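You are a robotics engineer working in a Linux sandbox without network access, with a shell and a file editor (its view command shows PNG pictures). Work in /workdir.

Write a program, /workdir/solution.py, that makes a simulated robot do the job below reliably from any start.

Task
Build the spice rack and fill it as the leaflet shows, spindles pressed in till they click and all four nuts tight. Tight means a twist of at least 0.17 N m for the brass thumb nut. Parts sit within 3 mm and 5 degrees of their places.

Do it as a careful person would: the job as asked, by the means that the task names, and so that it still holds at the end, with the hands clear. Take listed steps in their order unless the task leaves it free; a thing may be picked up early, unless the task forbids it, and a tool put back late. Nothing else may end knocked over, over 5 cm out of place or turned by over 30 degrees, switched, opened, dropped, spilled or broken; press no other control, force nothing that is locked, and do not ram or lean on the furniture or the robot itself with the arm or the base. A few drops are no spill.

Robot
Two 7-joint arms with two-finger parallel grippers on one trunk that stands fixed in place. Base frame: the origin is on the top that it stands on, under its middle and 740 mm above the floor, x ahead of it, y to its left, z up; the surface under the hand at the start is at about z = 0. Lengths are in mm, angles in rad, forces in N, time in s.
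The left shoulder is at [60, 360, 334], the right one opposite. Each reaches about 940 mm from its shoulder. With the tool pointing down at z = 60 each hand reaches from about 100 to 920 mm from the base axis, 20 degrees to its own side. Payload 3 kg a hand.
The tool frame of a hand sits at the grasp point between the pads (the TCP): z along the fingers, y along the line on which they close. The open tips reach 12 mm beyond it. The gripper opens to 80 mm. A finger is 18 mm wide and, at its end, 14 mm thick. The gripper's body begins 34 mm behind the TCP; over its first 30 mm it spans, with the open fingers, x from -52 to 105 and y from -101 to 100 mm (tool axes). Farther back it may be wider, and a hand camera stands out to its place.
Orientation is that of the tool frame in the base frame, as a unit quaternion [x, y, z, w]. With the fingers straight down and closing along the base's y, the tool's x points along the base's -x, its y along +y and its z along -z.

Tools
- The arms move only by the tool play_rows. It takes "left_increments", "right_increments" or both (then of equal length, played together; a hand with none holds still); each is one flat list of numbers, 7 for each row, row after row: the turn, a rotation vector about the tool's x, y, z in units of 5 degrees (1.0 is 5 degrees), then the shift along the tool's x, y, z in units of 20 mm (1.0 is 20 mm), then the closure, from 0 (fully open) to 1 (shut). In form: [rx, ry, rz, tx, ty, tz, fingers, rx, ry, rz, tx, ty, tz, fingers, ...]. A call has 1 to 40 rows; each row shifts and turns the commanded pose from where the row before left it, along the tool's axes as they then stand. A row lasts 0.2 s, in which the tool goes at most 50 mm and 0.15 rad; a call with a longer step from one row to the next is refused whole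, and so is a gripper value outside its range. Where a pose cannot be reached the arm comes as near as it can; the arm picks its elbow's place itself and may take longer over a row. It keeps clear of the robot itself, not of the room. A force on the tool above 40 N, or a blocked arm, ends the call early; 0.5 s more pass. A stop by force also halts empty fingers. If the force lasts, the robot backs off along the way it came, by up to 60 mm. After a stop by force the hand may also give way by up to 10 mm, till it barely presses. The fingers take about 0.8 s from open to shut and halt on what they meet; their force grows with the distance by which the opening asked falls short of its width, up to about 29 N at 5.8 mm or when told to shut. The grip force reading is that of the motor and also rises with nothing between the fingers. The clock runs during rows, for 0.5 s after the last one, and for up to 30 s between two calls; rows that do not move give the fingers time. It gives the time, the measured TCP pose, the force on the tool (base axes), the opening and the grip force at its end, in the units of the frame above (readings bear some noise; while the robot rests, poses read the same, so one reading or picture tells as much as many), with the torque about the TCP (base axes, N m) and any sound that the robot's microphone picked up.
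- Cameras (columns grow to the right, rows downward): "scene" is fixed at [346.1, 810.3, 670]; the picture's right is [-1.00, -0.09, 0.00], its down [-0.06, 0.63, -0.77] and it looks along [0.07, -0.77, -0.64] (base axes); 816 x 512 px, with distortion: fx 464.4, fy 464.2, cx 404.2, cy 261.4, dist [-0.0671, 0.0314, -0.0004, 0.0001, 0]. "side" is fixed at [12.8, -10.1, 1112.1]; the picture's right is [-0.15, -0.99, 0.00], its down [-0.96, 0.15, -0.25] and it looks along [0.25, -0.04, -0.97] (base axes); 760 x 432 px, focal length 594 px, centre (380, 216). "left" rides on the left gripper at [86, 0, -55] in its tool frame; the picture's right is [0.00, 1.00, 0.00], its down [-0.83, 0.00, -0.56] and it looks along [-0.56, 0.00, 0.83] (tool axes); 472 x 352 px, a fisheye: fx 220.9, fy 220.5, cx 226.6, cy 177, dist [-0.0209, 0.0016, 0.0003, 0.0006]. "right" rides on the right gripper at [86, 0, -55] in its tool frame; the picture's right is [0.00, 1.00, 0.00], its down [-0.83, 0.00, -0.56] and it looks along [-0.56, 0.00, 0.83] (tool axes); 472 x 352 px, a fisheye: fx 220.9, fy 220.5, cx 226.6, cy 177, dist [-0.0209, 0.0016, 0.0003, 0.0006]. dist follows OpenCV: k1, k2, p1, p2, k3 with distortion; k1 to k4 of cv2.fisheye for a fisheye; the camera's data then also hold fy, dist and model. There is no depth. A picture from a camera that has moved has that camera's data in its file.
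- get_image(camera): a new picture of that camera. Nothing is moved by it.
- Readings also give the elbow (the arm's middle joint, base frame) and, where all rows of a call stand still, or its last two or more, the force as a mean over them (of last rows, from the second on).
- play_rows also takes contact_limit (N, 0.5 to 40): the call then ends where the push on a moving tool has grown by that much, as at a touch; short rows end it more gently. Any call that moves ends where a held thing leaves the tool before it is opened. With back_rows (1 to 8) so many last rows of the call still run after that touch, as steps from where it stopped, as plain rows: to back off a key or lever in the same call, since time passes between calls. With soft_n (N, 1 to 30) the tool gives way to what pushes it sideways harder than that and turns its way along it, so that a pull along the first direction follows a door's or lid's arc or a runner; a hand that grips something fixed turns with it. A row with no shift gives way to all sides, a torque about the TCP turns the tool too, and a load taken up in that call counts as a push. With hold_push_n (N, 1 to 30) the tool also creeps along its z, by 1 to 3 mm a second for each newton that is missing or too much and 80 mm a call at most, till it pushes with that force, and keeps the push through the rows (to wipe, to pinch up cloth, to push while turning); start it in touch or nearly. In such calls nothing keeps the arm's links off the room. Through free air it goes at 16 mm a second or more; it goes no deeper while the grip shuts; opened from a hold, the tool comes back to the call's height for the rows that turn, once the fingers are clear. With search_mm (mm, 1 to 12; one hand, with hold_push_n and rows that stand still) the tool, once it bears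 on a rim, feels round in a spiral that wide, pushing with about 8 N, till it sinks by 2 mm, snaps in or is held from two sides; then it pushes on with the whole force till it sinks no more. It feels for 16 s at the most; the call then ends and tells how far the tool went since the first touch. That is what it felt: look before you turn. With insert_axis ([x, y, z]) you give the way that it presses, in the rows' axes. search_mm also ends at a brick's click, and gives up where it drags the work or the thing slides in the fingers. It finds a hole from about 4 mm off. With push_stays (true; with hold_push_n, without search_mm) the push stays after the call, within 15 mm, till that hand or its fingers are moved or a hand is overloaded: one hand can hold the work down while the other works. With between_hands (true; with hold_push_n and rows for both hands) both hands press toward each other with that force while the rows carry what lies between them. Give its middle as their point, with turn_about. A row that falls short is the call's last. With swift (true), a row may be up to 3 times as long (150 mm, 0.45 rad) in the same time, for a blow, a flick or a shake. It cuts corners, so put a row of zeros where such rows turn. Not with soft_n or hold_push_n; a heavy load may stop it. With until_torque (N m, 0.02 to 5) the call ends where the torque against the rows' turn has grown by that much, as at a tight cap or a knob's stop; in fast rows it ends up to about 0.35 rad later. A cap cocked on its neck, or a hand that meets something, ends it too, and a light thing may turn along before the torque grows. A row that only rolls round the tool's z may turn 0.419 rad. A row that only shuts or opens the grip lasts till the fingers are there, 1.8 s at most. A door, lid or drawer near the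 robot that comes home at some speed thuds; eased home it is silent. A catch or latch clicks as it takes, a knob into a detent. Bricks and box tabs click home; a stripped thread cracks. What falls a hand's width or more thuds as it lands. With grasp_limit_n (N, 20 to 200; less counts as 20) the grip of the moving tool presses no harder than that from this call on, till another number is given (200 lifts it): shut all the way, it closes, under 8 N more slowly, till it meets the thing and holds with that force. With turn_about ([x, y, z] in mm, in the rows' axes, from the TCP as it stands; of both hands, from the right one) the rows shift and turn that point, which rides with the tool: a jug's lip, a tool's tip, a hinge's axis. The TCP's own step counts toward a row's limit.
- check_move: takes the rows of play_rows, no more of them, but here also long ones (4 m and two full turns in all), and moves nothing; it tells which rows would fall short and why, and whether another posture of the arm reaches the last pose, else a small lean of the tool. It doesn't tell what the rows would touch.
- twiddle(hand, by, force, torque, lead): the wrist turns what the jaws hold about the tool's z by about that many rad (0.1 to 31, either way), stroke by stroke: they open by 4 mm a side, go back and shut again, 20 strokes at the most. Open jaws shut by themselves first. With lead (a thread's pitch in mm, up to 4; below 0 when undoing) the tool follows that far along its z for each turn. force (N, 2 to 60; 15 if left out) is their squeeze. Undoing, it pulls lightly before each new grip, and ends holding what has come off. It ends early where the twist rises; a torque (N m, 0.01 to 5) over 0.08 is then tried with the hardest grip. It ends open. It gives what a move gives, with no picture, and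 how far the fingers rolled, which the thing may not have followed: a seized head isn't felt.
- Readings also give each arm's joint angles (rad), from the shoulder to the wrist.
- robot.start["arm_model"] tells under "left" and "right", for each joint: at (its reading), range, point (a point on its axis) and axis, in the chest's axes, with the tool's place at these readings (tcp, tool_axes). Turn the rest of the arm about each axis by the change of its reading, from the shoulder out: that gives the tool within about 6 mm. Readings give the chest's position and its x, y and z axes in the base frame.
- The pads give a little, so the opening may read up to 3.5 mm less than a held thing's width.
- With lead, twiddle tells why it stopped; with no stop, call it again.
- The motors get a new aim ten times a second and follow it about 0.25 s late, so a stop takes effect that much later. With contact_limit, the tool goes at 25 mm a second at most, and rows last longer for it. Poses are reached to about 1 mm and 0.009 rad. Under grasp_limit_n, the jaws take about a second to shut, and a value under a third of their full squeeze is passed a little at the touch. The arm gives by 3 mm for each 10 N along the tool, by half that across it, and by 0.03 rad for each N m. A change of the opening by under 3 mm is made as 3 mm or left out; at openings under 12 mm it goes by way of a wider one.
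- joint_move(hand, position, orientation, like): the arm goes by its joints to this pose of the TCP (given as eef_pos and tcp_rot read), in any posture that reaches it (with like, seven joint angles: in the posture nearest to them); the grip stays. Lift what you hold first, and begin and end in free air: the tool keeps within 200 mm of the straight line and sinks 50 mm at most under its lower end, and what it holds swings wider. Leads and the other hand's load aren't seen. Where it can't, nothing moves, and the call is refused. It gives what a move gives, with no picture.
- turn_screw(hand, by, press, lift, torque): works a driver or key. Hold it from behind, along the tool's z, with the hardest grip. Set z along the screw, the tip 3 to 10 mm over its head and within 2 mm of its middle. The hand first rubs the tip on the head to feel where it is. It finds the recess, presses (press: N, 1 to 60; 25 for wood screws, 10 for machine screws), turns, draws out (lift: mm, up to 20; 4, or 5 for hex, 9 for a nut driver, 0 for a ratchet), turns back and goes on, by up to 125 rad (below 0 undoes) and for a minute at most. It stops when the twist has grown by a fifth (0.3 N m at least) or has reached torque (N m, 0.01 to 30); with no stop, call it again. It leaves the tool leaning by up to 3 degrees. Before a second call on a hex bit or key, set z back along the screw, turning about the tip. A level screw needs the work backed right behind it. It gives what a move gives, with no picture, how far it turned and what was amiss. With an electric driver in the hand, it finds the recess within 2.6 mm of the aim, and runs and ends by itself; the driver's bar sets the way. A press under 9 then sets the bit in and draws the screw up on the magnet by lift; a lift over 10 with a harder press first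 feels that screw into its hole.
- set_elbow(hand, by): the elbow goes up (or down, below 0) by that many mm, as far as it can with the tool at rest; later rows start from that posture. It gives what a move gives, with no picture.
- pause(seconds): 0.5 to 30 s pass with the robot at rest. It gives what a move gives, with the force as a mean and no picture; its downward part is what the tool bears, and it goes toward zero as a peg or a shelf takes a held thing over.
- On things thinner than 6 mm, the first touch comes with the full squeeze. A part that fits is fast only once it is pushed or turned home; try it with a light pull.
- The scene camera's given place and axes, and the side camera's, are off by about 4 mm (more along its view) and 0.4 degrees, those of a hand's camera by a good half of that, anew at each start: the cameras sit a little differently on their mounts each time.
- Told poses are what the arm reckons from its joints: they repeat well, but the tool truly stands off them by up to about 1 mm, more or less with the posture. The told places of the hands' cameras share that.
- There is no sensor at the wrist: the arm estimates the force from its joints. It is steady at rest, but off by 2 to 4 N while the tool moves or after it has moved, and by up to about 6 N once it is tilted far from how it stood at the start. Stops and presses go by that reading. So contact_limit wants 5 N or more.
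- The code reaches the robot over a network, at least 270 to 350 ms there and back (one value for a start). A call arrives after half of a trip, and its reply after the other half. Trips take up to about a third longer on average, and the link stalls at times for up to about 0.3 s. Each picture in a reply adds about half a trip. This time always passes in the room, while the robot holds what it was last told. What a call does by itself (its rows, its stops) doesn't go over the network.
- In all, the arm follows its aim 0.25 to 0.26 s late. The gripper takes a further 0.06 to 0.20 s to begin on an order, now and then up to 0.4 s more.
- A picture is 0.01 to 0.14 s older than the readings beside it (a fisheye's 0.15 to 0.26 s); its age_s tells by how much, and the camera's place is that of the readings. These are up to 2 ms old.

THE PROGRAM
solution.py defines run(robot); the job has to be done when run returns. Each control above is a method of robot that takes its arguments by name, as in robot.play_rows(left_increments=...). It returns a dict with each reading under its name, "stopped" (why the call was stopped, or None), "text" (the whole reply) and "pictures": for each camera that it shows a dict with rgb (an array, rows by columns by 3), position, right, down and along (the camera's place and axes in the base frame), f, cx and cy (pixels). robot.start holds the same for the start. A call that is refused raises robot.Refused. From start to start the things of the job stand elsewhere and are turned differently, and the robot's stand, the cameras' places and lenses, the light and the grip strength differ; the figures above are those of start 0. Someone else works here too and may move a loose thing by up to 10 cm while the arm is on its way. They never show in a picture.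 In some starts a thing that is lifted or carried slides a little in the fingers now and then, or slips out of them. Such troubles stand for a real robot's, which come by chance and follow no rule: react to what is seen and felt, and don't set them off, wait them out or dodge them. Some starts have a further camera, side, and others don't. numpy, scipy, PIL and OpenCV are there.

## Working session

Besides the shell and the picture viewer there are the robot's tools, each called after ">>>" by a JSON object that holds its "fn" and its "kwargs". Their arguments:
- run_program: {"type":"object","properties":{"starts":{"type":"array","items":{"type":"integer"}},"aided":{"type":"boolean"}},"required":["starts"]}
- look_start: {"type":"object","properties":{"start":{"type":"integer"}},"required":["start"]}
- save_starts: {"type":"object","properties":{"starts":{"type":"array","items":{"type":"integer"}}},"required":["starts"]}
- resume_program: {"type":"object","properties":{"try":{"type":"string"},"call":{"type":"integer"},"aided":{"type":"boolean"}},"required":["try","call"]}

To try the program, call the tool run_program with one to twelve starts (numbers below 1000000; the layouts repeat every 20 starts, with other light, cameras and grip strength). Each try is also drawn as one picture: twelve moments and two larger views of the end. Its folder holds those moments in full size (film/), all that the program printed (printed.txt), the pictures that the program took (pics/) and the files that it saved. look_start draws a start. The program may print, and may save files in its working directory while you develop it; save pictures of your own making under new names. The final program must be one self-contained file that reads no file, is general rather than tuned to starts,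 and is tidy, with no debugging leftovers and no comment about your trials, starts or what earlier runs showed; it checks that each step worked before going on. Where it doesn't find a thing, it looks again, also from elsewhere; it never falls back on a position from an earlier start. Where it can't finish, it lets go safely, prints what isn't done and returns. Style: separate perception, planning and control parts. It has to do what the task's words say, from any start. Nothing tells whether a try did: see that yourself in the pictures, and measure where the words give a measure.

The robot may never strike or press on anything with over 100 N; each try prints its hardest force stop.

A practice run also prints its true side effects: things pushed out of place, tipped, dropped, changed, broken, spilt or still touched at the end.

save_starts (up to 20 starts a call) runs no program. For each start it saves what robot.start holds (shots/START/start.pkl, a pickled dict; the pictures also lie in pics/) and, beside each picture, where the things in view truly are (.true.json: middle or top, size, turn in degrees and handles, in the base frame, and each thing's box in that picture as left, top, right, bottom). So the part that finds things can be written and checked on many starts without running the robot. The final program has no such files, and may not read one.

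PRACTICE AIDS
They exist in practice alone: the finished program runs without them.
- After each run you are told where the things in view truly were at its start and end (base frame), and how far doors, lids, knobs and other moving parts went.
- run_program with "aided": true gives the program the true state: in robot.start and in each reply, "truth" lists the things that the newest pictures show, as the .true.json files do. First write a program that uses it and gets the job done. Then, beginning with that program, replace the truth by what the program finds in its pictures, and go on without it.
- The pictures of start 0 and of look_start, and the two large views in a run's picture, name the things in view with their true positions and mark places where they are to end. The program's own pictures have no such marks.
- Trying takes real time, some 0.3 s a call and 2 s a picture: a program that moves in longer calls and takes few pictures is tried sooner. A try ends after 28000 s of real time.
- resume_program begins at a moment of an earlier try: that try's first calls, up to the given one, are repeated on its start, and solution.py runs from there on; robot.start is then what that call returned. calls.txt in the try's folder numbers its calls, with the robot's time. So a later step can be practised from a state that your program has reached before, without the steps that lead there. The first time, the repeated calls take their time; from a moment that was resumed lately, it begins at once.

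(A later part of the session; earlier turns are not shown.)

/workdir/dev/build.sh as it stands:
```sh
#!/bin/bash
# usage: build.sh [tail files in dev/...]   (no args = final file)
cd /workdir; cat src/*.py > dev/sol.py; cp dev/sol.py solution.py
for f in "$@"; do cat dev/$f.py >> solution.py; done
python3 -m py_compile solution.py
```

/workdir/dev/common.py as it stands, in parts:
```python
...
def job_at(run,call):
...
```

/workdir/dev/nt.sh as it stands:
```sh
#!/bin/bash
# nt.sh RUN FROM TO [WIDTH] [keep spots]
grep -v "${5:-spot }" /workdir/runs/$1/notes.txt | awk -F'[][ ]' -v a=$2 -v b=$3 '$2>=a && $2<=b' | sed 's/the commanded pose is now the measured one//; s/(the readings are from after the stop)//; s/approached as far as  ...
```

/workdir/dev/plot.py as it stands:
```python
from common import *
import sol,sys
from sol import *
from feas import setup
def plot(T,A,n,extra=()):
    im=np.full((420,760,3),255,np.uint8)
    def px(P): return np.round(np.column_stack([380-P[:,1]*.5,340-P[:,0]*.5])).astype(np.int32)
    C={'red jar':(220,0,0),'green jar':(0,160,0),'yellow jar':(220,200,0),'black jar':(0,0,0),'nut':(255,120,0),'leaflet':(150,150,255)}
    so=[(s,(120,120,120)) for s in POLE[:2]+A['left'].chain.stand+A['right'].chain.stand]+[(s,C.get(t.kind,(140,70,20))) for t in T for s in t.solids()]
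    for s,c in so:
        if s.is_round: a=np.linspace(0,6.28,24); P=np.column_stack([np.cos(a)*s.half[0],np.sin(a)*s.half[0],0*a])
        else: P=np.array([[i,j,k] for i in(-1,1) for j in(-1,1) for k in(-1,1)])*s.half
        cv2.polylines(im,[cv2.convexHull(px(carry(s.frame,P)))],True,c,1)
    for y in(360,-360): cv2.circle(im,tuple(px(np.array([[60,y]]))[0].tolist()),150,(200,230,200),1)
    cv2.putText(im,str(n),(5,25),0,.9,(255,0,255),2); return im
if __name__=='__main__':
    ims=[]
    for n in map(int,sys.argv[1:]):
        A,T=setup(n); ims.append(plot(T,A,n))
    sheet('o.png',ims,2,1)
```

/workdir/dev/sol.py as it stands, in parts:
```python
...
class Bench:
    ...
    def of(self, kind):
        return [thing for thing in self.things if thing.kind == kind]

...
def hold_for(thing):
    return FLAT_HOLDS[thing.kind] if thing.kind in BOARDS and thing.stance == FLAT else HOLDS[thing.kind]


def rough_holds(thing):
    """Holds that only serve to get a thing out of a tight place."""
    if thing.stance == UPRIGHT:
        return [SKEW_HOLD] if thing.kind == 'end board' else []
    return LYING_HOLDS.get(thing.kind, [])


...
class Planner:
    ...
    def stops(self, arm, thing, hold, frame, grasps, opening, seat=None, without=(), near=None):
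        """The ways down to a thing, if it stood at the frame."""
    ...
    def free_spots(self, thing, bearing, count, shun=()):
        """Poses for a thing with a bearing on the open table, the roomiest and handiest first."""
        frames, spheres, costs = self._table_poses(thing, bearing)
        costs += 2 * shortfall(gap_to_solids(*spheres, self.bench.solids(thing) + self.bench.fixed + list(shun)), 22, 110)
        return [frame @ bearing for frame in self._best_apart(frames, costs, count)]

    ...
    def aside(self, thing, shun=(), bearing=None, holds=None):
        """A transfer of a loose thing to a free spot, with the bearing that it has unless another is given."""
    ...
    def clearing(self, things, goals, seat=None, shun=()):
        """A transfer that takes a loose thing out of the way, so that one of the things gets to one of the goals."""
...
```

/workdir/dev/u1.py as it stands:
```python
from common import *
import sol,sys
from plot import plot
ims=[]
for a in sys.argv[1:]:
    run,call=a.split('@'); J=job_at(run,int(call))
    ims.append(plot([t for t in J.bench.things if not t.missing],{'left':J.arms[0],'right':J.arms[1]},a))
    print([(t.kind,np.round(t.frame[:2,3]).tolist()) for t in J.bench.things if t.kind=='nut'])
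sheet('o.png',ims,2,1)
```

```bash
cd /workdir; for s in 105 107 118 121; do echo "== $s $(grep -c DROP runs/033_start$s/notes.txt) drops, $(grep -c 'TAKEN shelf' runs/033_start$s/notes.txt) on shelf, $(grep -c 'back board by' runs/033_start$s/notes.txt) board moves"; done; for s in 112 115; do echo "== $s"; grep "DROP\|TRUE on\|TAKEN\|SETBACK\|GAVE\| by \|grip [0-9.]*$" runs/033_start$s/notes.txt | grep -v "dropped" | sed 's/ [0-9]*s\]/]/; s/stance /st/; s/TRUE on/T/; s/SETBACK/SB/; s/  */ /g' | cut -c1-110 | uniq | tail -$([ $s = 112 ] && echo 32 || echo 6); done
```

```text
== 105 4 drops, 4 on shelf, 3 board moves
== 107 4 drops, 2 on shelf, 3 board moves
== 118 5 drops, 3 on shelf, 1 board moves
== 121 3 drops, 3 on shelf, 3 board moves
== 112
[381] spindle by right cost 7.1 st1 tilt 0.5>0.5 x -10 to [460. 86.]
[407] spindle by right cost 3.0 st1 tilt 0.7>0.9 x -10
[429] DROP over shelf [-10. -18.]
[545] T shelf [([-33, 1, 24], 87), ([-56, -38, 42], 0)]
[545] T holder [([-1, 48, 40], 0)]
[545] TAKEN shelf [-34. 5. 25.]
[545] spindle by left cost 6.3 st1 tilt 0.0>0.0 x -7 to [460. 86.]
[572] spindle by right cost 3.0 st1 tilt 0.7>0.9 x -10
[602] spindle by left cost 0.1 st0 tilt 0.0>0.0 x 0
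[622] DROP over shelf [ 62. -16.]
[733] T shelf [([1, -38, 42], 0), ([98, 6, 22], 76), ([-55, -39, 42], 0)]
[733] T holder []
[733] TAKEN shelf [92. 5. 25.]
[733] spindle by left cost 6.3 st1 tilt 0.0>0.0 x -7 to [504. -96.]
[749] SB the left arm did not get there: stopped in row 2 (left hand): the force on the tool passed its limit 
[751] spindle by right cost 6.3 st1 tilt 0.0>0.0 x -7 to [504. -96.]
[767] grip 0.0
[767] SB the jaws did not close on the spindle
[885] T shelf [([1, -38, 42], 0), ([102, -8, 23], 73), ([-55, -38, 42], 0)]
[885] T holder []
[885] TAKEN shelf [ 92. -12. 25.]
[885] back board by left cost 1.6 st0 tilt 0.0>0.0 x -55 to [160. -60.]
[896] SB the fingers met something above the back board
[897] back board by left cost 1.9 st0 tilt 0.0>0.0 x -55 to [160. -60.]
[903] SB the fingers met something above the back board
[904] back board by left cost 2.0 st0 tilt 0.0>0.0 x -55 to [160. -60.]
[912] SB the fingers met something above the back board
[913] back board by left cost 2.3 st0 tilt 0.1>0.1 x 55 to [160. -60.]
[922] SB the fingers met something above the back board
[923] back board by left cost 2.3 st0 tilt 0.0>0.0 x -55 to [160. -60.]
[933] SB the fingers met something above the back board
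[933] GAVE UP spindle: the fingers met something above the back board
== 115
[445] spindle by right cost 6.6 st2 tilt 0.0>0.0 x -7 to [ 464. -136.]
[453] SB the way down is not as planned
[453] spindle by left cost 5.2 st1 tilt 0.0>0.0 x -7 to [ 464. -136.]
[480] spindle by left cost 2.6 st1 tilt 0.8>0.8 x -10
[505] SB no hand gets the spindle to its place
[505] GAVE UP spindle: no hand gets the spindle to its place
```

```bash
cd /workdir/dev; ./nt.sh 033_start112 733 767 200; ./nt.sh 033_start112 886 897 200; echo; ./nt.sh 033_start115 480 505 170 xxx| head -30; cat u4.py; OMP_NUM_THREADS=1 python3 u4.py 033_start112 886 896 "(310,20,40)" 200; cp o.png a.png;  OMP_NUM_THREADS=1 python3 u1.py 033_start115@505
```

```text
[733 1532s] loose on shelf 0.28 [58. 5. 24.] [1. 0. 0.]
[733 1532s] loose on holder 0.11 [ 77. -28. 22.] [-0.61 0.79 0. ]
[733 1532s] TRUE on shelf [([1, -38, 42], 0), ([98, 6, 22], 76), ([-55, -39, 42], 0)]
[733 1532s] TRUE on holder []
[733 1532s] TAKEN shelf [92. 5. 25.]
[733 1532s] spindle by left cost 6.3 stance 1 tilt 0.0>0.0 x -7 to [504. -96.]
[743 1560s] TRUE shelf [-0.2 -0.3 0.5] tilt 0 yaw 0.6
[748 1572s] grip 55.8 miss [-1. -0.5 1.9]
[749 1573s] play_rows: stopped in row 2 (left hand): the force on the tool passed its limit at 40 N ; 
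[749 1573s] SETBACK the left arm did not get there: stopped in row 2 (left hand): the force on the tool passed its limit at 40 N ; 
[751 1577s] spindle by right cost 6.3 stance 1 tilt 0.0>0.0 x -7 to [504. -96.]
[762 1600s] TRUE shelf [-0.4 -0.8 0.5] tilt 0 yaw -0.3
[767 1612s] grip 0.0
[767 1612s] SETBACK the jaws did not close on the spindle
[894 1880s] TRUE shelf [ 1.2 -0.3 0.5] tilt 0 yaw 0.4
[896 1888s] SETBACK the fingers met something above the back board
[897 1890s] back board by left cost 1.9 stance 0 tilt 0.0>0.0 x -55 to [160. -60.]

[480 980s] spindle by left cost 2.6 stance 1 tilt 0.8>0.8 x -10
[486 995s] spot spindle 1 0.95 0.91 [ 464. -135.]
[486 995s] spot spindle 1 0.94 0.91 [ 464. -135.]
[486 995s] spot spindle 2 0.94 0.86 [ 416. -184.]
[486 995s] spot spindle 2 0.94 0.85 [ 416. -184.]
[486 995s] areas [(1, -134, 1417), (1, -134, 1417), (2, -134, 1392), (2, -134, 1393), (1, -135, 1431)]
[486 995s] TRUE spindle [0. 0. 0.5] tilt 90
[491 1006s] grip 12.2 miss [ 0.3 -0.1 -1.4]
[499 1018s] TRUE held spindle [ 0.8 -0.7 0.9] tilt 1
[499 1018s] load z 1.3 pitch -3.8 0.40>0.69 n137
[499 1018s] spot shelf 0 0.84 0.99 [314. 48.]
[499 1018s] spot shelf 0 0.82 0.42 [316. 23.]
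[499 1018s] spot shelf 0 0.81 0.98 [314. 48.]
[499 1018s] spot shelf 0 0.84 0.99 [314. 48.]
[499 1018s] TRUE shelf [0.4 0.3 0.5] tilt 0 yaw -0.2
[502 1027s] down [-0.4 -0.1 2. ]
[503 1030s] play_rows: heard: snap
[503 1030s] pushed -0.6
[505 1033s] SETBACK no hand gets the spindle to its place
[505 1033s] GAVE UP spindle: no hand gets the spindle to its place
from common import *
import sys
run,lo,hi=sys.argv[1],int(sys.argv[2]),int(sys.argv[3]); p=np.array(eval(sys.argv[4]),float); size=int(sys.argv[5]) if len(sys.argv)>5 else 120
V,A,st=views(run); vs=[v for v in V if lo<=v.call<=hi]
vs=sorted(vs,key=lambda v:np.linalg.norm(v.eye-p))[:8]
sheet('o.png',[crop(v,p,size) for v in vs],4,360/size,[f'{v.call} {np.linalg.norm(v.eye-p):.0f}' for v in vs])
[('nut', [398.0, 305.0]), ('nut', [408.0, 107.0]), ('nut', [331.0, 285.0]), ('nut', [474.0, 311.0])]
```

View /workdir/dev/a.png

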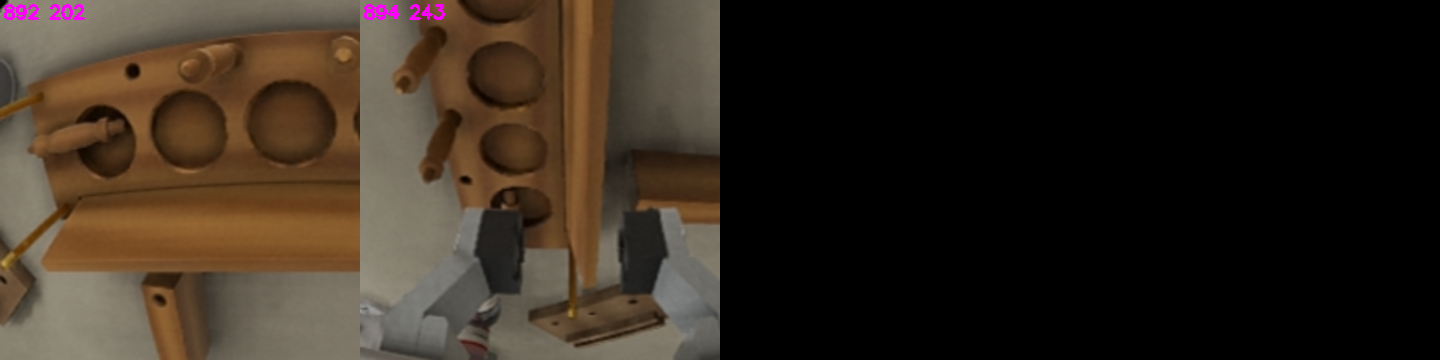

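```bash
cd /workdir/dev; grep "TAKEN\|DROP\|loose on holder\|TRUE on holder" ../runs/033_start115/notes.txt | cut -c1-120; cat > u10.py <<'E'
from common import *
import sol,sys,time
from sol import *
sol.note=lambda *a:None
J=job_at('033_start115',505); B=J.bench; P=J.planner
t=[t for t in B.of('spindle') if t.support is B.holder][0]; print(np.round(t.place,2))
print(P.aside(t)); tr=P.clearing([t],P.free_spots(t,t.bearing,3)); print(tr and tr.thing.kind)
for h in [hold_for(t)]+rough_holds(t):
    for arm in J.arms: print(np.round(min(s.cost for s in P.stops(arm,t,h,t.frame,h.approaches,h.wide)),1),end=' ')
E
OMP_NUM_THREADS=1 python3 u10.py
```

```text
[88 185s] DROP over shelf [-27. -22.]
[196 376s]   loose on holder 0.19 [ 1. 49. 16.] [0. 0. 1.]
[196 376s]   TRUE on holder [([-50, 48, 40], 0), ([0, 48, 40], 0)]
[196 376s]   TAKEN shelf [-26. -17.  25.]
[292 565s] DROP over holder [-27.  36.]
[401 765s]   loose on holder 0.29 [29. 22. 22.] [-0.99  0.13  0.  ]
[401 765s]   TRUE on holder [([-1, 26, 23], 90), ([0, 48, 40], 0)]
[401 765s]   TAKEN holder [-5. 27. 23.]
[422 814s] DROP over shelf [ 32. -20.]
[[-0.   -0.13 -0.99 28.71]
 [ 0.   -0.99  0.13 22.16]
 [-1.    0.    0.   22.5 ]
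 [ 0.    0.    0.    1.  ]]
None
None
inf inf inf inf inf inf 
```

```bash
cd /workdir; rm -rf bak/src_ctx8; cp -r src bak/src_ctx8; dev/build.sh devlog; ls runs/033_start115
```

```text
calls.txt
film
film.png
log.stream
notes.txt
pics
printed.txt
solution.py
states.stream
tops.stream
```

>>> {"fn": "run_program", "kwargs": {"starts": [122,123,124,125,126,127,128,129,130,131,132,133]}}

```text
start 122: the program ran to its end; ended at 2092 s after 690 calls; force stops 0; side effects: none; picture: runs/034_start122/film.png
truly, at the start (base frame, mm): rack shelf board middle [186.0, 98.0, 45.0], turned -180.0 degrees; end board middle [214.0, -2.0, 25.0], turned 59.0 degrees; end board middle [173.0, -273.0, 25.0], turned 63.0 degrees; bored rail middle [409.0, 372.0, 5.0], turned 5.0 degrees; grooved rail middle [262.0, 425.0, 5.0], turned -2.0 degrees; back board middle [434.0, -198.0, 46.0], turned -3.0 degrees; paprika jar middle [321.0, -406.0, 46.0], turned 77.0 degrees; turmeric jar middle [409.0, 93.0, 46.0], turned 24.0 degrees; oregano jar middle [104.0, -123.0, 46.0], turned -143.0 degrees; pepper jar middle [379.0, -11.0, 46.0], turned 8.0 degrees; gallery spindle middle [386.0, -148.0, 40.0], turned -93.0 degrees; gallery spindle middle [436.0, -150.0, 40.0], turned -93.0 degrees; gallery spindle middle [486.0, -153.0, 40.0], turned -93.0 degrees; brass thumb nut middle [193.0, 365.0, 9.0], turned 172.0 degrees; brass thumb nut middle [347.0, 492.0, 9.0], turned 9.0 degrees; brass thumb nut middle [386.0, 315.0, 9.0], turned -89.0 degrees
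truly, at the end (base frame, mm): rack shelf board middle [346.0, 159.0, 45.0], turned -174.0 degrees; end board middle [220.0, 146.0, 43.0], turned -174.0 degrees; end board middle [472.0, 173.0, 43.0], turned -174.0 degrees; bored rail middle [342.0, 197.0, 73.0], turned -174.0 degrees; grooved rail middle [350.0, 122.0, 73.0], turned 6.0 degrees; back board middle [351.0, 122.0, 42.0], turned -174.0 degrees; paprika jar middle [430.0, 168.0, 56.0], turned 26.0 degrees; turmeric jar middle [374.0, 162.0, 56.0], turned 75.0 degrees; oregano jar middle [319.0, 156.0, 56.0], turned -153.0 degrees; pepper jar middle [263.0, 151.0, 56.0], turned 14.0 degrees; gallery spindle middle [287.0, 191.0, 42.0], turned -68.0 degrees; gallery spindle middle [398.0, 203.0, 42.0], turned -69.0 degrees; gallery spindle middle [342.0, 197.0, 42.0], turned -69.0 degrees; brass thumb nut middle [477.0, 135.0, 86.0], turned -62.0 degrees; brass thumb nut middle [216.0, 183.0, 86.0], turned -80.0 degrees; brass thumb nut middle [224.0, 108.0, 86.0], turned 169.0 degrees
The rack is built and filled.
calls 690 sim 2092 real 1641 cpu 168

start 123: the program ran to its end; ended at 2105 s after 674 calls; force stops 0; side effects: none; picture: runs/034_start123/film.png
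truly, at the start (base frame, mm): rack shelf board middle [365.0, -299.0, 45.0], turned 172.0 degrees; end board middle [428.0, -149.0, 25.0], turned 153.0 degrees; end board middle [216.0, -172.0, 25.0], turned 70.0 degrees; bored rail middle [282.0, 204.0, 5.0], turned 1.0 degrees; grooved rail middle [335.0, 351.0, 5.0], turned 36.0 degrees; back board middle [257.0, -522.0, 46.0], turned -12.0 degrees; paprika jar middle [234.0, -676.0, 46.0], turned -51.0 degrees; turmeric jar middle [415.0, 47.0, 46.0], turned -130.0 degrees; oregano jar middle [511.0, -554.0, 46.0], turned 21.0 degrees; pepper jar middle [60.0, -222.0, 46.0], turned -139.0 degrees; gallery spindle middle [218.0, -465.0, 40.0], turned -102.0 degrees; gallery spindle middle [267.0, -475.0, 40.0], turned -102.0 degrees; gallery spindle middle [316.0, -485.0, 40.0], turned -102.0 degrees; brass thumb nut middle [445.0, -51.0, 9.0], turned 140.0 degrees; brass thumb nut middle [332.0, -39.0, 9.0], turned 120.0 degrees; brass thumb nut middle [179.0, 35.0, 9.0], turned -169.0 degrees
truly, at the end (base frame, mm): rack shelf board middle [297.0, 22.0, 45.0], turned 95.0 degrees; end board middle [308.0, -104.0, 43.0], turned 95.0 degrees; end board middle [287.0, 149.0, 43.0], turned 95.0 degrees; bored rail middle [335.0, 25.0, 73.0], turned 95.0 degrees; grooved rail middle [259.0, 19.0, 73.0], turned 95.0 degrees; back board middle [259.0, 19.0, 42.0], turned -85.0 degrees; paprika jar middle [304.0, -62.0, 56.0], turned 118.0 degrees; turmeric jar middle [299.0, -6.0, 56.0], turned 161.0 degrees; oregano jar middle [294.0, 50.0, 56.0], turned -170.0 degrees; pepper jar middle [291.0, 106.0, 56.0], turned 120.0 degrees; gallery spindle middle [330.0, 81.0, 42.0], turned 69.0 degrees; gallery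 spindle middle [335.0, 25.0, 42.0], turned 141.0 degrees; brass thumb nut middle [249.0, 146.0, 86.0], turned 86.0 degrees; brass thumb nut middle [324.0, 152.0, 86.0], turned -164.0 degrees; brass thumb nut middle [270.0, -107.0, 86.0], turned 114.0 degrees; brass thumb nut middle [346.0, -101.0, 86.0], turned 114.0 degrees
The rack is built and filled.
calls 674 sim 2105 real 1644 cpu 196

start 124: the program ran to its end; ended at 1571 s after 471 calls; force stops 0; side effects: none; picture: runs/034_start124/film.png
truly, at the start (base frame, mm): rack shelf board middle [304.0, -96.0, 45.0], turned -97.0 degrees; end board middle [509.0, 218.0, 25.0], turned 92.0 degrees; end board middle [485.0, 57.0, 25.0], turned 1.0 degrees; bored rail middle [385.0, 352.0, 5.0], turned 86.0 degrees; grooved rail middle [190.0, 126.0, 5.0], turned -83.0 degrees; back board middle [338.0, -347.0, 46.0], turned -14.0 degrees; paprika jar middle [404.0, -457.0, 46.0], turned 158.0 degrees; turmeric jar middle [474.0, 335.0, 46.0], turned 47.0 degrees; oregano jar middle [120.0, -505.0, 46.0], turned -172.0 degrees; pepper jar middle [143.0, -231.0, 46.0], turned -143.0 degrees; gallery spindle middle [300.0, -289.0, 40.0], turned -104.0 degrees; gallery spindle middle [349.0, -300.0, 40.0], turned -104.0 degrees; gallery spindle middle [397.0, -312.0, 40.0], turned -104.0 degrees; brass thumb nut middle [435.0, 139.0, 9.0], turned 143.0 degrees; brass thumb nut middle [329.0, 133.0, 9.0], turned 73.0 degrees; brass thumb nut middle [110.0, 164.0, 9.0], turned -152.0 degrees
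truly, at the end (base frame, mm): rack shelf board middle [312.0, -96.0, 45.0], turned -103.0 degrees; end board middle [341.0, 27.0, 43.0], turned 77.0 degrees; end board middle [283.0, -220.0, 43.0], turned -103.0 degrees; bored rail middle [275.0, -88.0, 73.0], turned -103.0 degrees; grooved rail middle [349.0, -105.0, 73.0], turned -103.0 degrees; back board middle [349.0, -105.0, 42.0], turned 77.0 degrees; paprika jar middle [331.0, -15.0, 56.0], turned -95.0 degrees; turmeric jar middle [318.0, -70.0, 56.0], turned -56.0 degrees; oregano jar middle [306.0, -124.0, 56.0], turned -170.0 degrees; pepper jar middle [293.0, -178.0, 56.0], turned -111.0 degrees; gallery spindle middle [262.0, -142.0, 42.0], turned -117.0 degrees; gallery spindle middle [275.0, -88.0, 42.0], turned -163.0 degrees; gallery spindle middle [288.0, -33.0, 42.0], turned -177.0 degrees; brass thumb nut middle [304.0, 36.0, 86.0], turned 160.0 degrees; brass thumb nut middle [246.0, -211.0, 86.0], turned 68.0 degrees; brass thumb nut middle [378.0, 19.0, 86.0], turned 159.0 degrees
The rack is built and filled.
calls 471 sim 1571 real 1338 cpu 107

start 125: the program ran to its end; ended at 2230 s after 859 calls; force stops 0; side effects: none; picture: runs/034_start125/film.png
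truly, at the start (base frame, mm): rack shelf board middle [304.0, -175.0, 45.0], turned 91.0 degrees; end board middle [219.0, 65.0, 25.0], turned -4.0 degrees; end board middle [211.0, -658.0, 25.0], turned 65.0 degrees; bored rail middle [169.0, 200.0, 5.0], turned 2.0 degrees; grooved rail middle [463.0, 222.0, 5.0], turned -10.0 degrees; back board middle [365.0, -500.0, 46.0], turned 16.0 degrees; paprika jar middle [435.0, -293.0, 46.0], turned 48.0 degrees; turmeric jar middle [454.0, 82.0, 46.0], turned -27.0 degrees; oregano jar middle [196.0, -395.0, 46.0], turned -108.0 degrees; pepper jar middle [483.0, -92.0, 46.0], turned 116.0 degrees; gallery spindle middle [304.0, -467.0, 40.0], turned -74.0 degrees; gallery spindle middle [352.0, -454.0, 40.0], turned -74.0 degrees; gallery spindle middle [400.0, -440.0, 40.0], turned -74.0 degrees; brass thumb nut middle [326.0, 96.0, 9.0], turned 74.0 degrees; brass thumb nut middle [368.0, 42.0, 9.0], turned 121.0 degrees; brass thumb nut middle [64.0, 112.0, 9.0], turned 78.0 degrees
truly, at the end (base frame, mm): rack shelf board middle [296.0, -153.0, 45.0], turned 86.0 degrees; end board middle [306.0, -27.0, 43.0], turned -94.0 degrees; end board middle [287.0, -280.0, 43.0], turned 86.0 degrees; bored rail middle [334.0, -156.0, 73.0], turned 86.0 degrees; grooved rail middle [258.0, -151.0, 73.0], turned 86.0 degrees; back board middle [258.0, -151.0, 42.0], turned 86.0 degrees; paprika jar middle [435.0, -293.0, 46.0], turned 48.0 degrees; turmeric jar middle [454.0, 82.0, 46.0], turned -27.0 degrees; oregano jar middle [196.0, -395.0, 46.0], turned -108.0 degrees; pepper jar middle [483.0, -92.0, 46.0], turned 116.0 degrees; gallery spindle middle [338.0, -100.0, 42.0], turned 116.0 degrees; gallery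 spindle middle [334.0, -156.0, 42.0], turned -33.0 degrees; brass thumb nut middle [324.0, -283.0, 86.0], turned -49.0 degrees; brass thumb nut middle [268.0, -24.0, 86.0], turned 123.0 degrees; brass thumb nut middle [344.0, -30.0, 86.0], turned -157.0 degrees; brass thumb nut middle [317.0, -155.0, 28.0], turned 3.0 degrees
Stopped, because not found: nut.
Not done: nut, red jar, yellow jar, green jar, black jar
calls 859 sim 2230 real 1770 cpu 292

start 126: the program ran to its end; ended at 1713 s after 523 calls; force stops 0; side effects: none; picture: runs/034_start126/film.png
truly, at the start (base frame, mm): rack shelf board middle [351.0, 147.0, 45.0], turned 98.0 degrees; end board middle [202.0, 270.0, 25.0], turned 106.0 degrees; end board middle [112.0, 61.0, 25.0], turned -44.0 degrees; bored rail middle [305.0, 568.0, 5.0], turned 4.0 degrees; grooved rail middle [95.0, 490.0, 5.0], turned 178.0 degrees; back board middle [406.0, -136.0, 46.0], turned 22.0 degrees; paprika jar middle [156.0, -236.0, 46.0], turned -146.0 degrees; turmeric jar middle [440.0, 425.0, 46.0], turned 176.0 degrees; oregano jar middle [478.0, -257.0, 46.0], turned -76.0 degrees; pepper jar middle [70.0, -135.0, 46.0], turned -69.0 degrees; gallery spindle middle [342.0, -109.0, 40.0], turned -68.0 degrees; gallery spindle middle [389.0, -91.0, 40.0], turned -68.0 degrees; gallery spindle middle [435.0, -73.0, 40.0], turned -68.0 degrees; brass thumb nut middle [160.0, 416.0, 9.0], turned 154.0 degrees; brass thumb nut middle [136.0, 546.0, 9.0], turned -29.0 degrees; brass thumb nut middle [452.0, 236.0, 9.0], turned -140.0 degrees
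truly, at the end (base frame, mm): rack shelf board middle [346.0, 150.0, 45.0], turned 96.0 degrees; end board middle [333.0, 277.0, 43.0], turned 96.0 degrees; end board middle [358.0, 24.0, 43.0], turned -84.0 degrees; bored rail middle [384.0, 154.0, 73.0], turned -84.0 degrees; grooved rail middle [308.0, 147.0, 73.0], turned 96.0 degrees; back board middle [308.0, 146.0, 42.0], turned -84.0 degrees; paprika jar middle [354.0, 66.0, 56.0], turned 160.0 degrees; turmeric jar middle [349.0, 122.0, 56.0], turned 167.0 degrees; oregano jar middle [343.0, 178.0, 56.0], turned -70.0 degrees; pepper jar middle [338.0, 234.0, 56.0], turned -63.0 degrees; gallery spindle middle [378.0, 210.0, 42.0], turned -54.0 degrees; gallery spindle middle [384.0, 154.0, 42.0], turned -52.0 degrees; gallery spindle middle [389.0, 98.0, 42.0], turned -142.0 degrees; brass thumb nut middle [321.0, 20.0, 86.0], turned 42.0 degrees; brass thumb nut middle [396.0, 27.0, 86.0], turned -158.0 degrees; brass thumb nut middle [371.0, 280.0, 86.0], turned -152.0 degrees
The rack is built and filled.
calls 523 sim 1713 real 1413 cpu 137

start 127: the program ran to its end; ended at 1829 s after 571 calls; force stops 0; side effects: none; picture: runs/034_start127/film.png
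truly, at the start (base frame, mm): rack shelf board middle [269.0, 144.0, 45.0], turned -92.0 degrees; end board middle [380.0, 255.0, 25.0], turned -144.0 degrees; end board middle [98.0, 85.0, 25.0], turned -44.0 degrees; bored rail middle [526.0, 432.0, 5.0], turned 16.0 degrees; grooved rail middle [334.0, 575.0, 5.0], turned 170.0 degrees; back board middle [414.0, -118.0, 46.0], turned 30.0 degrees; paprika jar middle [318.0, -274.0, 46.0], turned 84.0 degrees; turmeric jar middle [521.0, 327.0, 46.0], turned 128.0 degrees; oregano jar middle [509.0, -245.0, 46.0], turned 140.0 degrees; pepper jar middle [215.0, -160.0, 46.0], turned 117.0 degrees; gallery spindle middle [347.0, -101.0, 40.0], turned -60.0 degrees; gallery spindle middle [390.0, -76.0, 40.0], turned -60.0 degrees; gallery spindle middle [434.0, -51.0, 40.0], turned -60.0 degrees; brass thumb nut middle [172.0, 240.0, 9.0], turned -52.0 degrees; brass thumb nut middle [321.0, 427.0, 9.0], turned 14.0 degrees; brass thumb nut middle [381.0, 108.0, 9.0], turned 127.0 degrees
truly, at the end (base frame, mm): rack shelf board middle [278.0, 101.0, 45.0], turned -94.0 degrees; end board middle [268.0, -26.0, 43.0], turned -95.0 degrees; end board middle [288.0, 227.0, 43.0], turned -95.0 degrees; bored rail middle [240.0, 104.0, 73.0], turned -95.0 degrees; grooved rail middle [316.0, 98.0, 73.0], turned 85.0 degrees; back board middle [316.0, 98.0, 42.0], turned -95.0 degrees; paprika jar middle [286.0, 185.0, 56.0], turned 139.0 degrees; turmeric jar middle [281.0, 129.0, 56.0], turned -72.0 degrees; oregano jar middle [276.0, 73.0, 56.0], turned -104.0 degrees; pepper jar middle [272.0, 18.0, 56.0], turned 52.0 degrees; gallery spindle middle [236.0, 48.0, 42.0], turned 57.0 degrees; gallery spindle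 middle [240.0, 104.0, 42.0], turned -3.0 degrees; gallery spindle middle [245.0, 160.0, 42.0], turned -33.0 degrees; brass thumb nut middle [306.0, -29.0, 86.0], turned 167.0 degrees; brass thumb nut middle [326.0, 225.0, 86.0], turned 82.0 degrees; brass thumb nut middle [230.0, -23.0, 86.0], turned 166.0 degrees
The rack is built and filled.
calls 571 sim 1829 real 1402 cpu 111

start 128: the program ran to its end; ended at 2211 s after 731 calls; force stops 0; side effects: none; picture: runs/034_start128/film.png
truly, at the start (base frame, mm): rack shelf board middle [307.0, -143.0, 45.0], turned -97.0 degrees; end board middle [177.0, -103.0, 25.0], turned 133.0 degrees; end board middle [247.0, -399.0, 25.0], turned 165.0 degrees; bored rail middle [268.0, 168.0, 5.0], turned 2.0 degrees; grooved rail middle [310.0, 317.0, 5.0], turned 172.0 degrees; back board middle [428.0, -478.0, 46.0], turned 12.0 degrees; paprika jar middle [102.0, -617.0, 46.0], turned 56.0 degrees; turmeric jar middle [437.0, -91.0, 46.0], turned 157.0 degrees; oregano jar middle [185.0, -528.0, 46.0], turned 84.0 degrees; pepper jar middle [348.0, -350.0, 46.0], turned 70.0 degrees; gallery spindle middle [369.0, -441.0, 40.0], turned -78.0 degrees; gallery spindle middle [418.0, -431.0, 40.0], turned -78.0 degrees; gallery spindle middle [467.0, -420.0, 40.0], turned -78.0 degrees; brass thumb nut middle [315.0, 58.0, 9.0], turned 28.0 degrees; brass thumb nut middle [359.0, 104.0, 9.0], turned 11.0 degrees; brass thumb nut middle [259.0, 89.0, 9.0], turned 72.0 degrees
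truly, at the end (base frame, mm): rack shelf board middle [338.0, -118.0, 45.0], turned -83.0 degrees; end board middle [353.0, -244.0, 43.0], turned 97.0 degrees; end board middle [323.0, 8.0, 43.0], turned 97.0 degrees; bored rail middle [301.0, -122.0, 73.0], turned 97.0 degrees; grooved rail middle [376.0, -113.0, 73.0], turned -83.0 degrees; back board middle [376.0, -113.0, 42.0], turned 97.0 degrees; paprika jar middle [328.0, -35.0, 56.0], turned 168.0 degrees; turmeric jar middle [335.0, -90.0, 56.0], turned 104.0 degrees; oregano jar middle [342.0, -146.0, 56.0], turned 90.0 degrees; pepper jar middle [349.0, -202.0, 56.0], turned 17.0 degrees; gallery spindle middle [307.0, -178.0, 42.0], turned -23.0 degrees; gallery spindle middle [301.0, -122.0, 42.0], turned -8.0 degrees; gallery spindle middle [294.0, -67.0, 42.0], turned -23.0 degrees; brass thumb nut middle [361.0, 13.0, 86.0], turned 91.0 degrees; brass thumb nut middle [316.0, -248.0, 86.0], turned -30.0 degrees; brass thumb nut middle [286.0, 4.0, 86.0], turned 170.0 degrees
The rack is built and filled.
calls 731 sim 2210 real 1582 cpu 168

start 129: the program ran to its end; ended at 1722 s after 524 calls; force stops 0; side effects: none; picture: runs/034_start129/film.png
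truly, at the start (base frame, mm): rack shelf board middle [279.0, -217.0, 45.0], turned -84.0 degrees; end board middle [420.0, -272.0, 25.0], turned -71.0 degrees; end board middle [407.0, -405.0, 25.0], turned 160.0 degrees; bored rail middle [291.0, 142.0, 5.0], turned -12.0 degrees; grooved rail middle [410.0, 270.0, 5.0], turned 174.0 degrees; back board middle [297.0, -568.0, 46.0], turned -10.0 degrees; paprika jar middle [122.0, -681.0, 46.0], turned -152.0 degrees; turmeric jar middle [221.0, -16.0, 46.0], turned -37.0 degrees; oregano jar middle [91.0, -507.0, 46.0], turned 34.0 degrees; pepper jar middle [289.0, -430.0, 46.0], turned 149.0 degrees; gallery spindle middle [256.0, -512.0, 40.0], turned -100.0 degrees; gallery spindle middle [306.0, -521.0, 40.0], turned -100.0 degrees; gallery spindle middle [355.0, -530.0, 40.0], turned -100.0 degrees; brass thumb nut middle [145.0, -123.0, 9.0], turned 28.0 degrees; brass thumb nut middle [509.0, -7.0, 9.0], turned 35.0 degrees; brass thumb nut middle [55.0, 98.0, 9.0], turned -72.0 degrees
truly, at the end (base frame, mm): rack shelf board middle [321.0, -57.0, 45.0], turned -103.0 degrees; end board middle [292.0, -181.0, 43.0], turned -103.0 degrees; end board middle [350.0, 66.0, 43.0], turned -103.0 degrees; bored rail middle [284.0, -49.0, 73.0], turned -103.0 degrees; grooved rail middle [358.0, -66.0, 73.0], turned -103.0 degrees; back board middle [358.0, -66.0, 42.0], turned 77.0 degrees; paprika jar middle [340.0, 24.0, 56.0], turned -30.0 degrees; turmeric jar middle [327.0, -30.0, 56.0], turned -80.0 degrees; oregano jar middle [314.0, -85.0, 56.0], turned 51.0 degrees; pepper jar middle [302.0, -139.0, 56.0], turned -43.0 degrees; gallery spindle middle [271.0, -103.0, 42.0], turned -57.0 degrees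; gallery spindle middle [284.0, -48.0, 42.0], turned -43.0 degrees; gallery spindle middle [297.0, 6.0, 42.0], turned 33.0 degrees; brass thumb nut middle [313.0, 75.0, 86.0], turned 31.0 degrees; brass thumb nut middle [254.0, -172.0, 86.0], turned -55.0 degrees; brass thumb nut middle [387.0, 58.0, 86.0], turned -110.0 degrees
The rack is built and filled.
calls 524 sim 1722 real 1417 cpu 118

start 130: the program ran to its end; ended at 1751 s after 538 calls; force stops 1, the hardest at 40 N; side effects: none; picture: runs/034_start130/film.png
truly, at the start (base frame, mm): rack shelf board middle [244.0, -202.0, 45.0], turned 169.0 degrees; end board middle [339.0, -61.0, 25.0], turned -95.0 degrees; end board middle [401.0, -347.0, 25.0], turned 92.0 degrees; bored rail middle [492.0, 29.0, 5.0], turned -92.0 degrees; grooved rail middle [394.0, 120.0, 5.0], turned 81.0 degrees; back board middle [408.0, -490.0, 46.0], turned 0.0 degrees; paprika jar middle [344.0, -657.0, 46.0], turned 138.0 degrees; turmeric jar middle [361.0, 337.0, 46.0], turned -4.0 degrees; oregano jar middle [198.0, -405.0, 46.0], turned 152.0 degrees; pepper jar middle [184.0, -547.0, 46.0], turned 105.0 degrees; gallery spindle middle [358.0, -442.0, 40.0], turned -90.0 degrees; gallery spindle middle [408.0, -442.0, 40.0], turned -90.0 degrees; gallery spindle middle [458.0, -442.0, 40.0], turned -90.0 degrees; brass thumb nut middle [162.0, -7.0, 9.0], turned 60.0 degrees; brass thumb nut middle [219.0, 1.0, 9.0], turned -15.0 degrees; brass thumb nut middle [220.0, 90.0, 9.0], turned -18.0 degrees
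truly, at the end (base frame, mm): rack shelf board middle [312.0, -178.0, 45.0], turned 146.0 degrees; end board middle [207.0, -106.0, 43.0], turned 146.0 degrees; end board middle [416.0, -249.0, 43.0], turned 146.0 degrees; bored rail middle [333.0, -147.0, 73.0], turned -34.0 degrees; grooved rail middle [290.0, -209.0, 73.0], turned -34.0 degrees; back board middle [290.0, -209.0, 42.0], turned -34.0 degrees; paprika jar middle [381.0, -225.0, 56.0], turned -107.0 degrees; turmeric jar middle [335.0, -193.0, 56.0], turned 128.0 degrees; oregano jar middle [288.0, -162.0, 56.0], turned 73.0 degrees; pepper jar middle [242.0, -130.0, 56.0], turned -95.0 degrees; gallery spindle middle [287.0, -115.0, 42.0], turned -37.0 degrees; gallery spindle middle [333.0, -147.0, 42.0], turned -53.0 degrees; gallery spindle middle [379.0, -178.0, 42.0], turned -76.0 degrees; brass thumb nut middle [228.0, -75.0, 86.0], turned 15.0 degrees; brass thumb nut middle [185.0, -138.0, 86.0], turned -101.0 degrees; brass thumb nut middle [438.0, -218.0, 86.0], turned -104.0 degrees
The rack is built and filled.
calls 538 sim 1751 real 1410 cpu 113

start 131: the program ran to its end; ended at 1860 s after 562 calls; force stops 0; side effects: none; picture: runs/034_start131/film.png
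truly, at the start (base frame, mm): rack shelf board middle [187.0, 107.0, 45.0], turned -6.0 degrees; end board middle [226.0, 303.0, 25.0], turned 103.0 degrees; end board middle [374.0, -78.0, 25.0], turned 112.0 degrees; bored rail middle [475.0, 397.0, 5.0], turned 3.0 degrees; grooved rail middle [345.0, 503.0, 5.0], turned -23.0 degrees; back board middle [358.0, -224.0, 46.0], turned -12.0 degrees; paprika jar middle [221.0, -19.0, 46.0], turned 47.0 degrees; turmeric jar middle [327.0, 298.0, 46.0], turned -154.0 degrees; oregano jar middle [193.0, -337.0, 46.0], turned -147.0 degrees; pepper jar middle [197.0, -218.0, 46.0], turned -155.0 degrees; gallery spindle middle [319.0, -167.0, 40.0], turned -102.0 degrees; gallery spindle middle [368.0, -177.0, 40.0], turned -102.0 degrees; gallery spindle middle [417.0, -187.0, 40.0], turned -102.0 degrees; brass thumb nut middle [194.0, 364.0, 9.0], turned -47.0 degrees; brass thumb nut middle [522.0, 456.0, 9.0], turned -61.0 degrees; brass thumb nut middle [281.0, 377.0, 9.0], turned 173.0 degrees
truly, at the end (base frame, mm): rack shelf board middle [274.0, 84.0, 45.0], turned -59.0 degrees; end board middle [209.0, 193.0, 43.0], turned -59.0 degrees; end board middle [339.0, -25.0, 43.0], turned 121.0 degrees; bored rail middle [241.0, 64.0, 73.0], turned -59.0 degrees; grooved rail middle [307.0, 103.0, 73.0], turned -59.0 degrees; back board middle [306.0, 104.0, 42.0], turned 121.0 degrees; paprika jar middle [230.0, 155.0, 56.0], turned 18.0 degrees; turmeric jar middle [260.0, 108.0, 56.0], turned -109.0 degrees; oregano jar middle [288.0, 59.0, 56.0], turned -146.0 degrees; pepper jar middle [318.0, 12.0, 56.0], turned -79.0 degrees; gallery spindle middle [270.0, 16.0, 42.0], turned -89.0 degrees;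 gallery spindle middle [241.0, 64.0, 42.0], turned -59.0 degrees; gallery spindle middle [212.0, 112.0, 42.0], turned -14.0 degrees; brass thumb nut middle [241.0, 212.0, 86.0], turned -45.0 degrees; brass thumb nut middle [372.0, -6.0, 86.0], turned -134.0 degrees; brass thumb nut middle [307.0, -45.0, 86.0], turned 130.0 degrees
The rack is built and filled.
calls 562 sim 1860 real 1551 cpu 162

start 132: the program ran to its end; ended at 1921 s after 562 calls; force stops 0; side effects: none; picture: runs/034_start132/film.png
truly, at the start (base frame, mm): rack shelf board middle [288.0, 40.0, 45.0], turned -90.0 degrees; end board middle [285.0, 238.0, 25.0], turned -117.0 degrees; end board middle [420.0, -11.0, 25.0], turned -97.0 degrees; bored rail middle [340.0, 399.0, 5.0], turned -2.0 degrees; grooved rail middle [337.0, 510.0, 5.0], turned -17.0 degrees; back board middle [379.0, -265.0, 46.0], turned 33.0 degrees; paprika jar middle [211.0, -249.0, 46.0], turned -89.0 degrees; turmeric jar middle [121.0, 91.0, 46.0], turned -156.0 degrees; oregano jar middle [193.0, -418.0, 46.0], turned -134.0 degrees; pepper jar middle [433.0, 103.0, 46.0], turned -3.0 degrees; gallery spindle middle [311.0, -252.0, 40.0], turned -57.0 degrees; gallery spindle middle [353.0, -225.0, 40.0], turned -57.0 degrees; gallery spindle middle [395.0, -197.0, 40.0], turned -57.0 degrees; brass thumb nut middle [395.0, 180.0, 9.0], turned -48.0 degrees; brass thumb nut middle [78.0, 229.0, 9.0], turned -154.0 degrees; brass thumb nut middle [281.0, 344.0, 9.0], turned 15.0 degrees
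truly, at the end (base frame, mm): rack shelf board middle [293.0, 36.0, 45.0], turned -96.0 degrees; end board middle [279.0, -91.0, 43.0], turned 84.0 degrees; end board middle [308.0, 162.0, 43.0], turned 84.0 degrees; bored rail middle [256.0, 40.0, 73.0], turned -96.0 degrees; grooved rail middle [331.0, 31.0, 73.0], turned -96.0 degrees; back board middle [331.0, 32.0, 42.0], turned -96.0 degrees; paprika jar middle [303.0, 119.0, 56.0], turned -141.0 degrees; turmeric jar middle [297.0, 63.0, 56.0], turned -42.0 degrees; oregano jar middle [290.0, 8.0, 56.0], turned 159.0 degrees; pepper jar middle [285.0, -48.0, 56.0], turned -100.0 degrees; gallery spindle middle [249.0, -16.0, 42.0], turned -157.0 degrees; gallery spindle middle [262.0, 96.0, 42.0], turned -79.0 degrees; brass thumb nut middle [270.0, 166.0, 86.0], turned 24.0 degrees; brass thumb nut middle [345.0, 158.0, 86.0], turned -45.0 degrees; brass thumb nut middle [241.0, -86.0, 86.0], turned 31.0 degrees; brass thumb nut middle [317.0, -95.0, 86.0], turned 2.0 degrees
The rack is built and filled.
calls 562 sim 1921 real 1502 cpu 210

start 133: the program ran to its end; ended at 1672 s after 491 calls; force stops 0; side effects: none; picture: runs/034_start133/film.png
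truly, at the start (base frame, mm): rack shelf board middle [310.0, -141.0, 45.0], turned 162.0 degrees; end board middle [345.0, 13.0, 25.0], turned -159.0 degrees; end board middle [193.0, -333.0, 25.0], turned -17.0 degrees; bored rail middle [275.0, 210.0, 5.0], turned -4.0 degrees; grooved rail middle [418.0, 317.0, 5.0], turned -166.0 degrees; back board middle [452.0, -464.0, 46.0], turned 12.0 degrees; paprika jar middle [222.0, -640.0, 46.0], turned -38.0 degrees; turmeric jar middle [473.0, 41.0, 46.0], turned -22.0 degrees; oregano jar middle [228.0, -431.0, 46.0], turned -14.0 degrees; pepper jar middle [376.0, -322.0, 46.0], turned 114.0 degrees; gallery spindle middle [393.0, -427.0, 40.0], turned -78.0 degrees; gallery spindle middle [442.0, -417.0, 40.0], turned -78.0 degrees; gallery spindle middle [491.0, -407.0, 40.0], turned -78.0 degrees; brass thumb nut middle [270.0, 131.0, 9.0], turned -102.0 degrees; brass thumb nut middle [289.0, 73.0, 9.0], turned 81.0 degrees; brass thumb nut middle [202.0, 106.0, 9.0], turned -59.0 degrees
truly, at the end (base frame, mm): rack shelf board middle [304.0, -143.0, 45.0], turned 150.0 degrees; end board middle [193.0, -80.0, 43.0], turned 150.0 degrees; end board middle [414.0, -205.0, 43.0], turned -30.0 degrees; bored rail middle [322.0, -109.0, 73.0], turned -30.0 degrees; grooved rail middle [285.0, -176.0, 73.0], turned 150.0 degrees; back board middle [285.0, -176.0, 42.0], turned 150.0 degrees; paprika jar middle [377.0, -184.0, 56.0], turned 67.0 degrees; turmeric jar middle [328.0, -157.0, 56.0], turned -82.0 degrees; oregano jar middle [279.0, -129.0, 56.0], turned -104.0 degrees; pepper jar middle [231.0, -101.0, 56.0], turned 54.0 degrees; gallery spindle middle [274.0, -82.0, 42.0], turned -14.0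 degrees; gallery spindle middle [322.0, -110.0, 42.0], turned -45.0 degrees; gallery spindle middle [371.0, -137.0, 42.0], turned -45.0 degrees; brass thumb nut middle [433.0, -172.0, 86.0], turned 173.0 degrees; brass thumb nut middle [212.0, -47.0, 86.0], turned 31.0 degrees; brass thumb nut middle [395.0, -238.0, 86.0], turned -103.0 degrees
The rack is built and filled.
calls 491 sim 1672 real 1339 cpu 94
```

```bash
cd /workdir; grep -H "SETBACK\|Traceback\|LOAD MOVED\|passed its limit" runs/034_start*/notes.txt | sed 's/runs.034_start//; s/.notes.txt://; s/ [0-9]*s\]/]/; s/  */ /g' | cut -c1-130; grep -n "nut by" runs/034_start125/notes.txt
```

```text
122[239] LOAD MOVED
122[316] SETBACK the way down is not as planned
122[459] SETBACK the left arm did not get there: stopped in row 4 (left hand): the held thing left the tool; the commanded pose is
122[606] SETBACK the left arm did not get there: stopped in row 4 (left hand): the held thing left the tool; the commanded pose is
123[59] SETBACK the left arm did not get there: stopped (left hand): the held thing left the tool; the commanded pose is now the m
123[254] SETBACK the left arm did not get there: stopped in row 5 (left hand): the held thing left the tool; the commanded pose is
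123[400] LOAD MOVED
123[641] SETBACK the left arm did not get there: stopped in row 11 (left hand): the arm was blocked (arm near the robot's body); t
125[239] LOAD MOVED
125[298] SETBACK the way down is not as planned
125[444] LOAD MOVED
125[536] LOAD MOVED
125[717] SETBACK the left arm did not get there: stopped (left hand): the held thing left the tool; the commanded pose is now the 
125[726] SETBACK the jaws did not close on the nut
125[788] SETBACK not found: nut
125[852] SETBACK not found: nut
126[298] SETBACK the way down is not as planned
126[392] SETBACK the nut cannot be set down as it is held
128[173] SETBACK the left arm did not get there: stopped in row 5 (left hand): the held thing left the tool; the commanded pose is
128[336] SETBACK the right arm did not get there: stopped in row 1 (right hand): the held thing left the tool; the commanded pose 
128[563] SETBACK the right arm did not get there: stopped in row 7 (right hand): the held thing left the tool; the commanded pose 
130[158] play_rows: heard: snap | stopped in row 7 (right hand): the force on the tool passed its limit at 40 N (the readings are 
130[241] LOAD MOVED
130[409] SETBACK the black jar is not where it was
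131[381] SETBACK the way down is not as planned
131[444] SETBACK the way down is not as planned
132[384] SETBACK a pose was out of reach of the left arm
132[387] SETBACK a pose was out of reach of the left arm
132[391] SETBACK a pose was out of reach of the left arm
132[395] SETBACK a pose was out of reach of the left arm
132[401] SETBACK a pose was out of reach of the left arm
133[71] SETBACK the back board did not go in
133[303] SETBACK the way down is not as planned
138:[246 522s] nut by left cost 0.1 stance 0 tilt 0.0>0.0 x 0
157:[280 740s] nut by left cost 0.2 stance 0 tilt 0.0>0.0 x 0
180:[316 959s] nut by right cost 2.1 stance 0 tilt 0.0>0.0 x 0
197:[353 1189s] nut by left cost 6.7 stance 0 tilt 0.6>0.6 x 0
205:[380 1248s] nut by left cost 5.8 stance 0 tilt 0.6>0.6 x 0 to [300. 100.]
211:[403 1294s] nut by left cost 6.0 stance 0 tilt 0.6>0.6 x 0
219:[426 1343s] nut by left cost 5.8 stance 0 tilt 0.6>0.6 x 0 to [300. 100.]
227:[449 1391s] nut by left cost 6.0 stance 0 tilt 0.6>0.6 x 0
235:[472 1443s] nut by left cost 5.8 stance 0 tilt 0.6>0.6 x 0 to [300. 100.]
242:[495 1489s] nut by left cost 6.0 stance 0 tilt 0.6>0.6 x 0
250:[518 1540s] nut by left cost 5.8 stance 0 tilt 0.6>0.6 x 0 to [300. 100.]
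257:[541 1586s] nut by left cost 6.1 stance 0 tilt 0.6>0.6 x 0
268:[566 1656s] nut by left cost 5.8 stance 0 tilt 0.6>0.6 x 0 to [300. 100.]
275:[589 1702s] nut by left cost 6.0 stance 0 tilt 0.6>0.6 x 0
284:[613 1755s] nut by left cost 5.9 stance 0 tilt 0.6>0.6 x 0 to [300. 100.]
291:[636 1803s] nut by left cost 6.1 stance 0 tilt 0.6>0.6 x 0
299:[659 1858s] nut by left cost 5.9 stance 0 tilt 0.6>0.6 x 0 to [300. 100.]
305:[681 1905s] nut by left cost 6.1 stance 0 tilt 0.6>0.6 x 0
313:[704 1961s] nut by left cost 5.9 stance 0 tilt 0.6>0.6 x 0 to [300. 100.]
320:[718 1992s] nut by left cost 6.1 stance 0 tilt 0.6>0.6 x 0 to [300. 100.]
```

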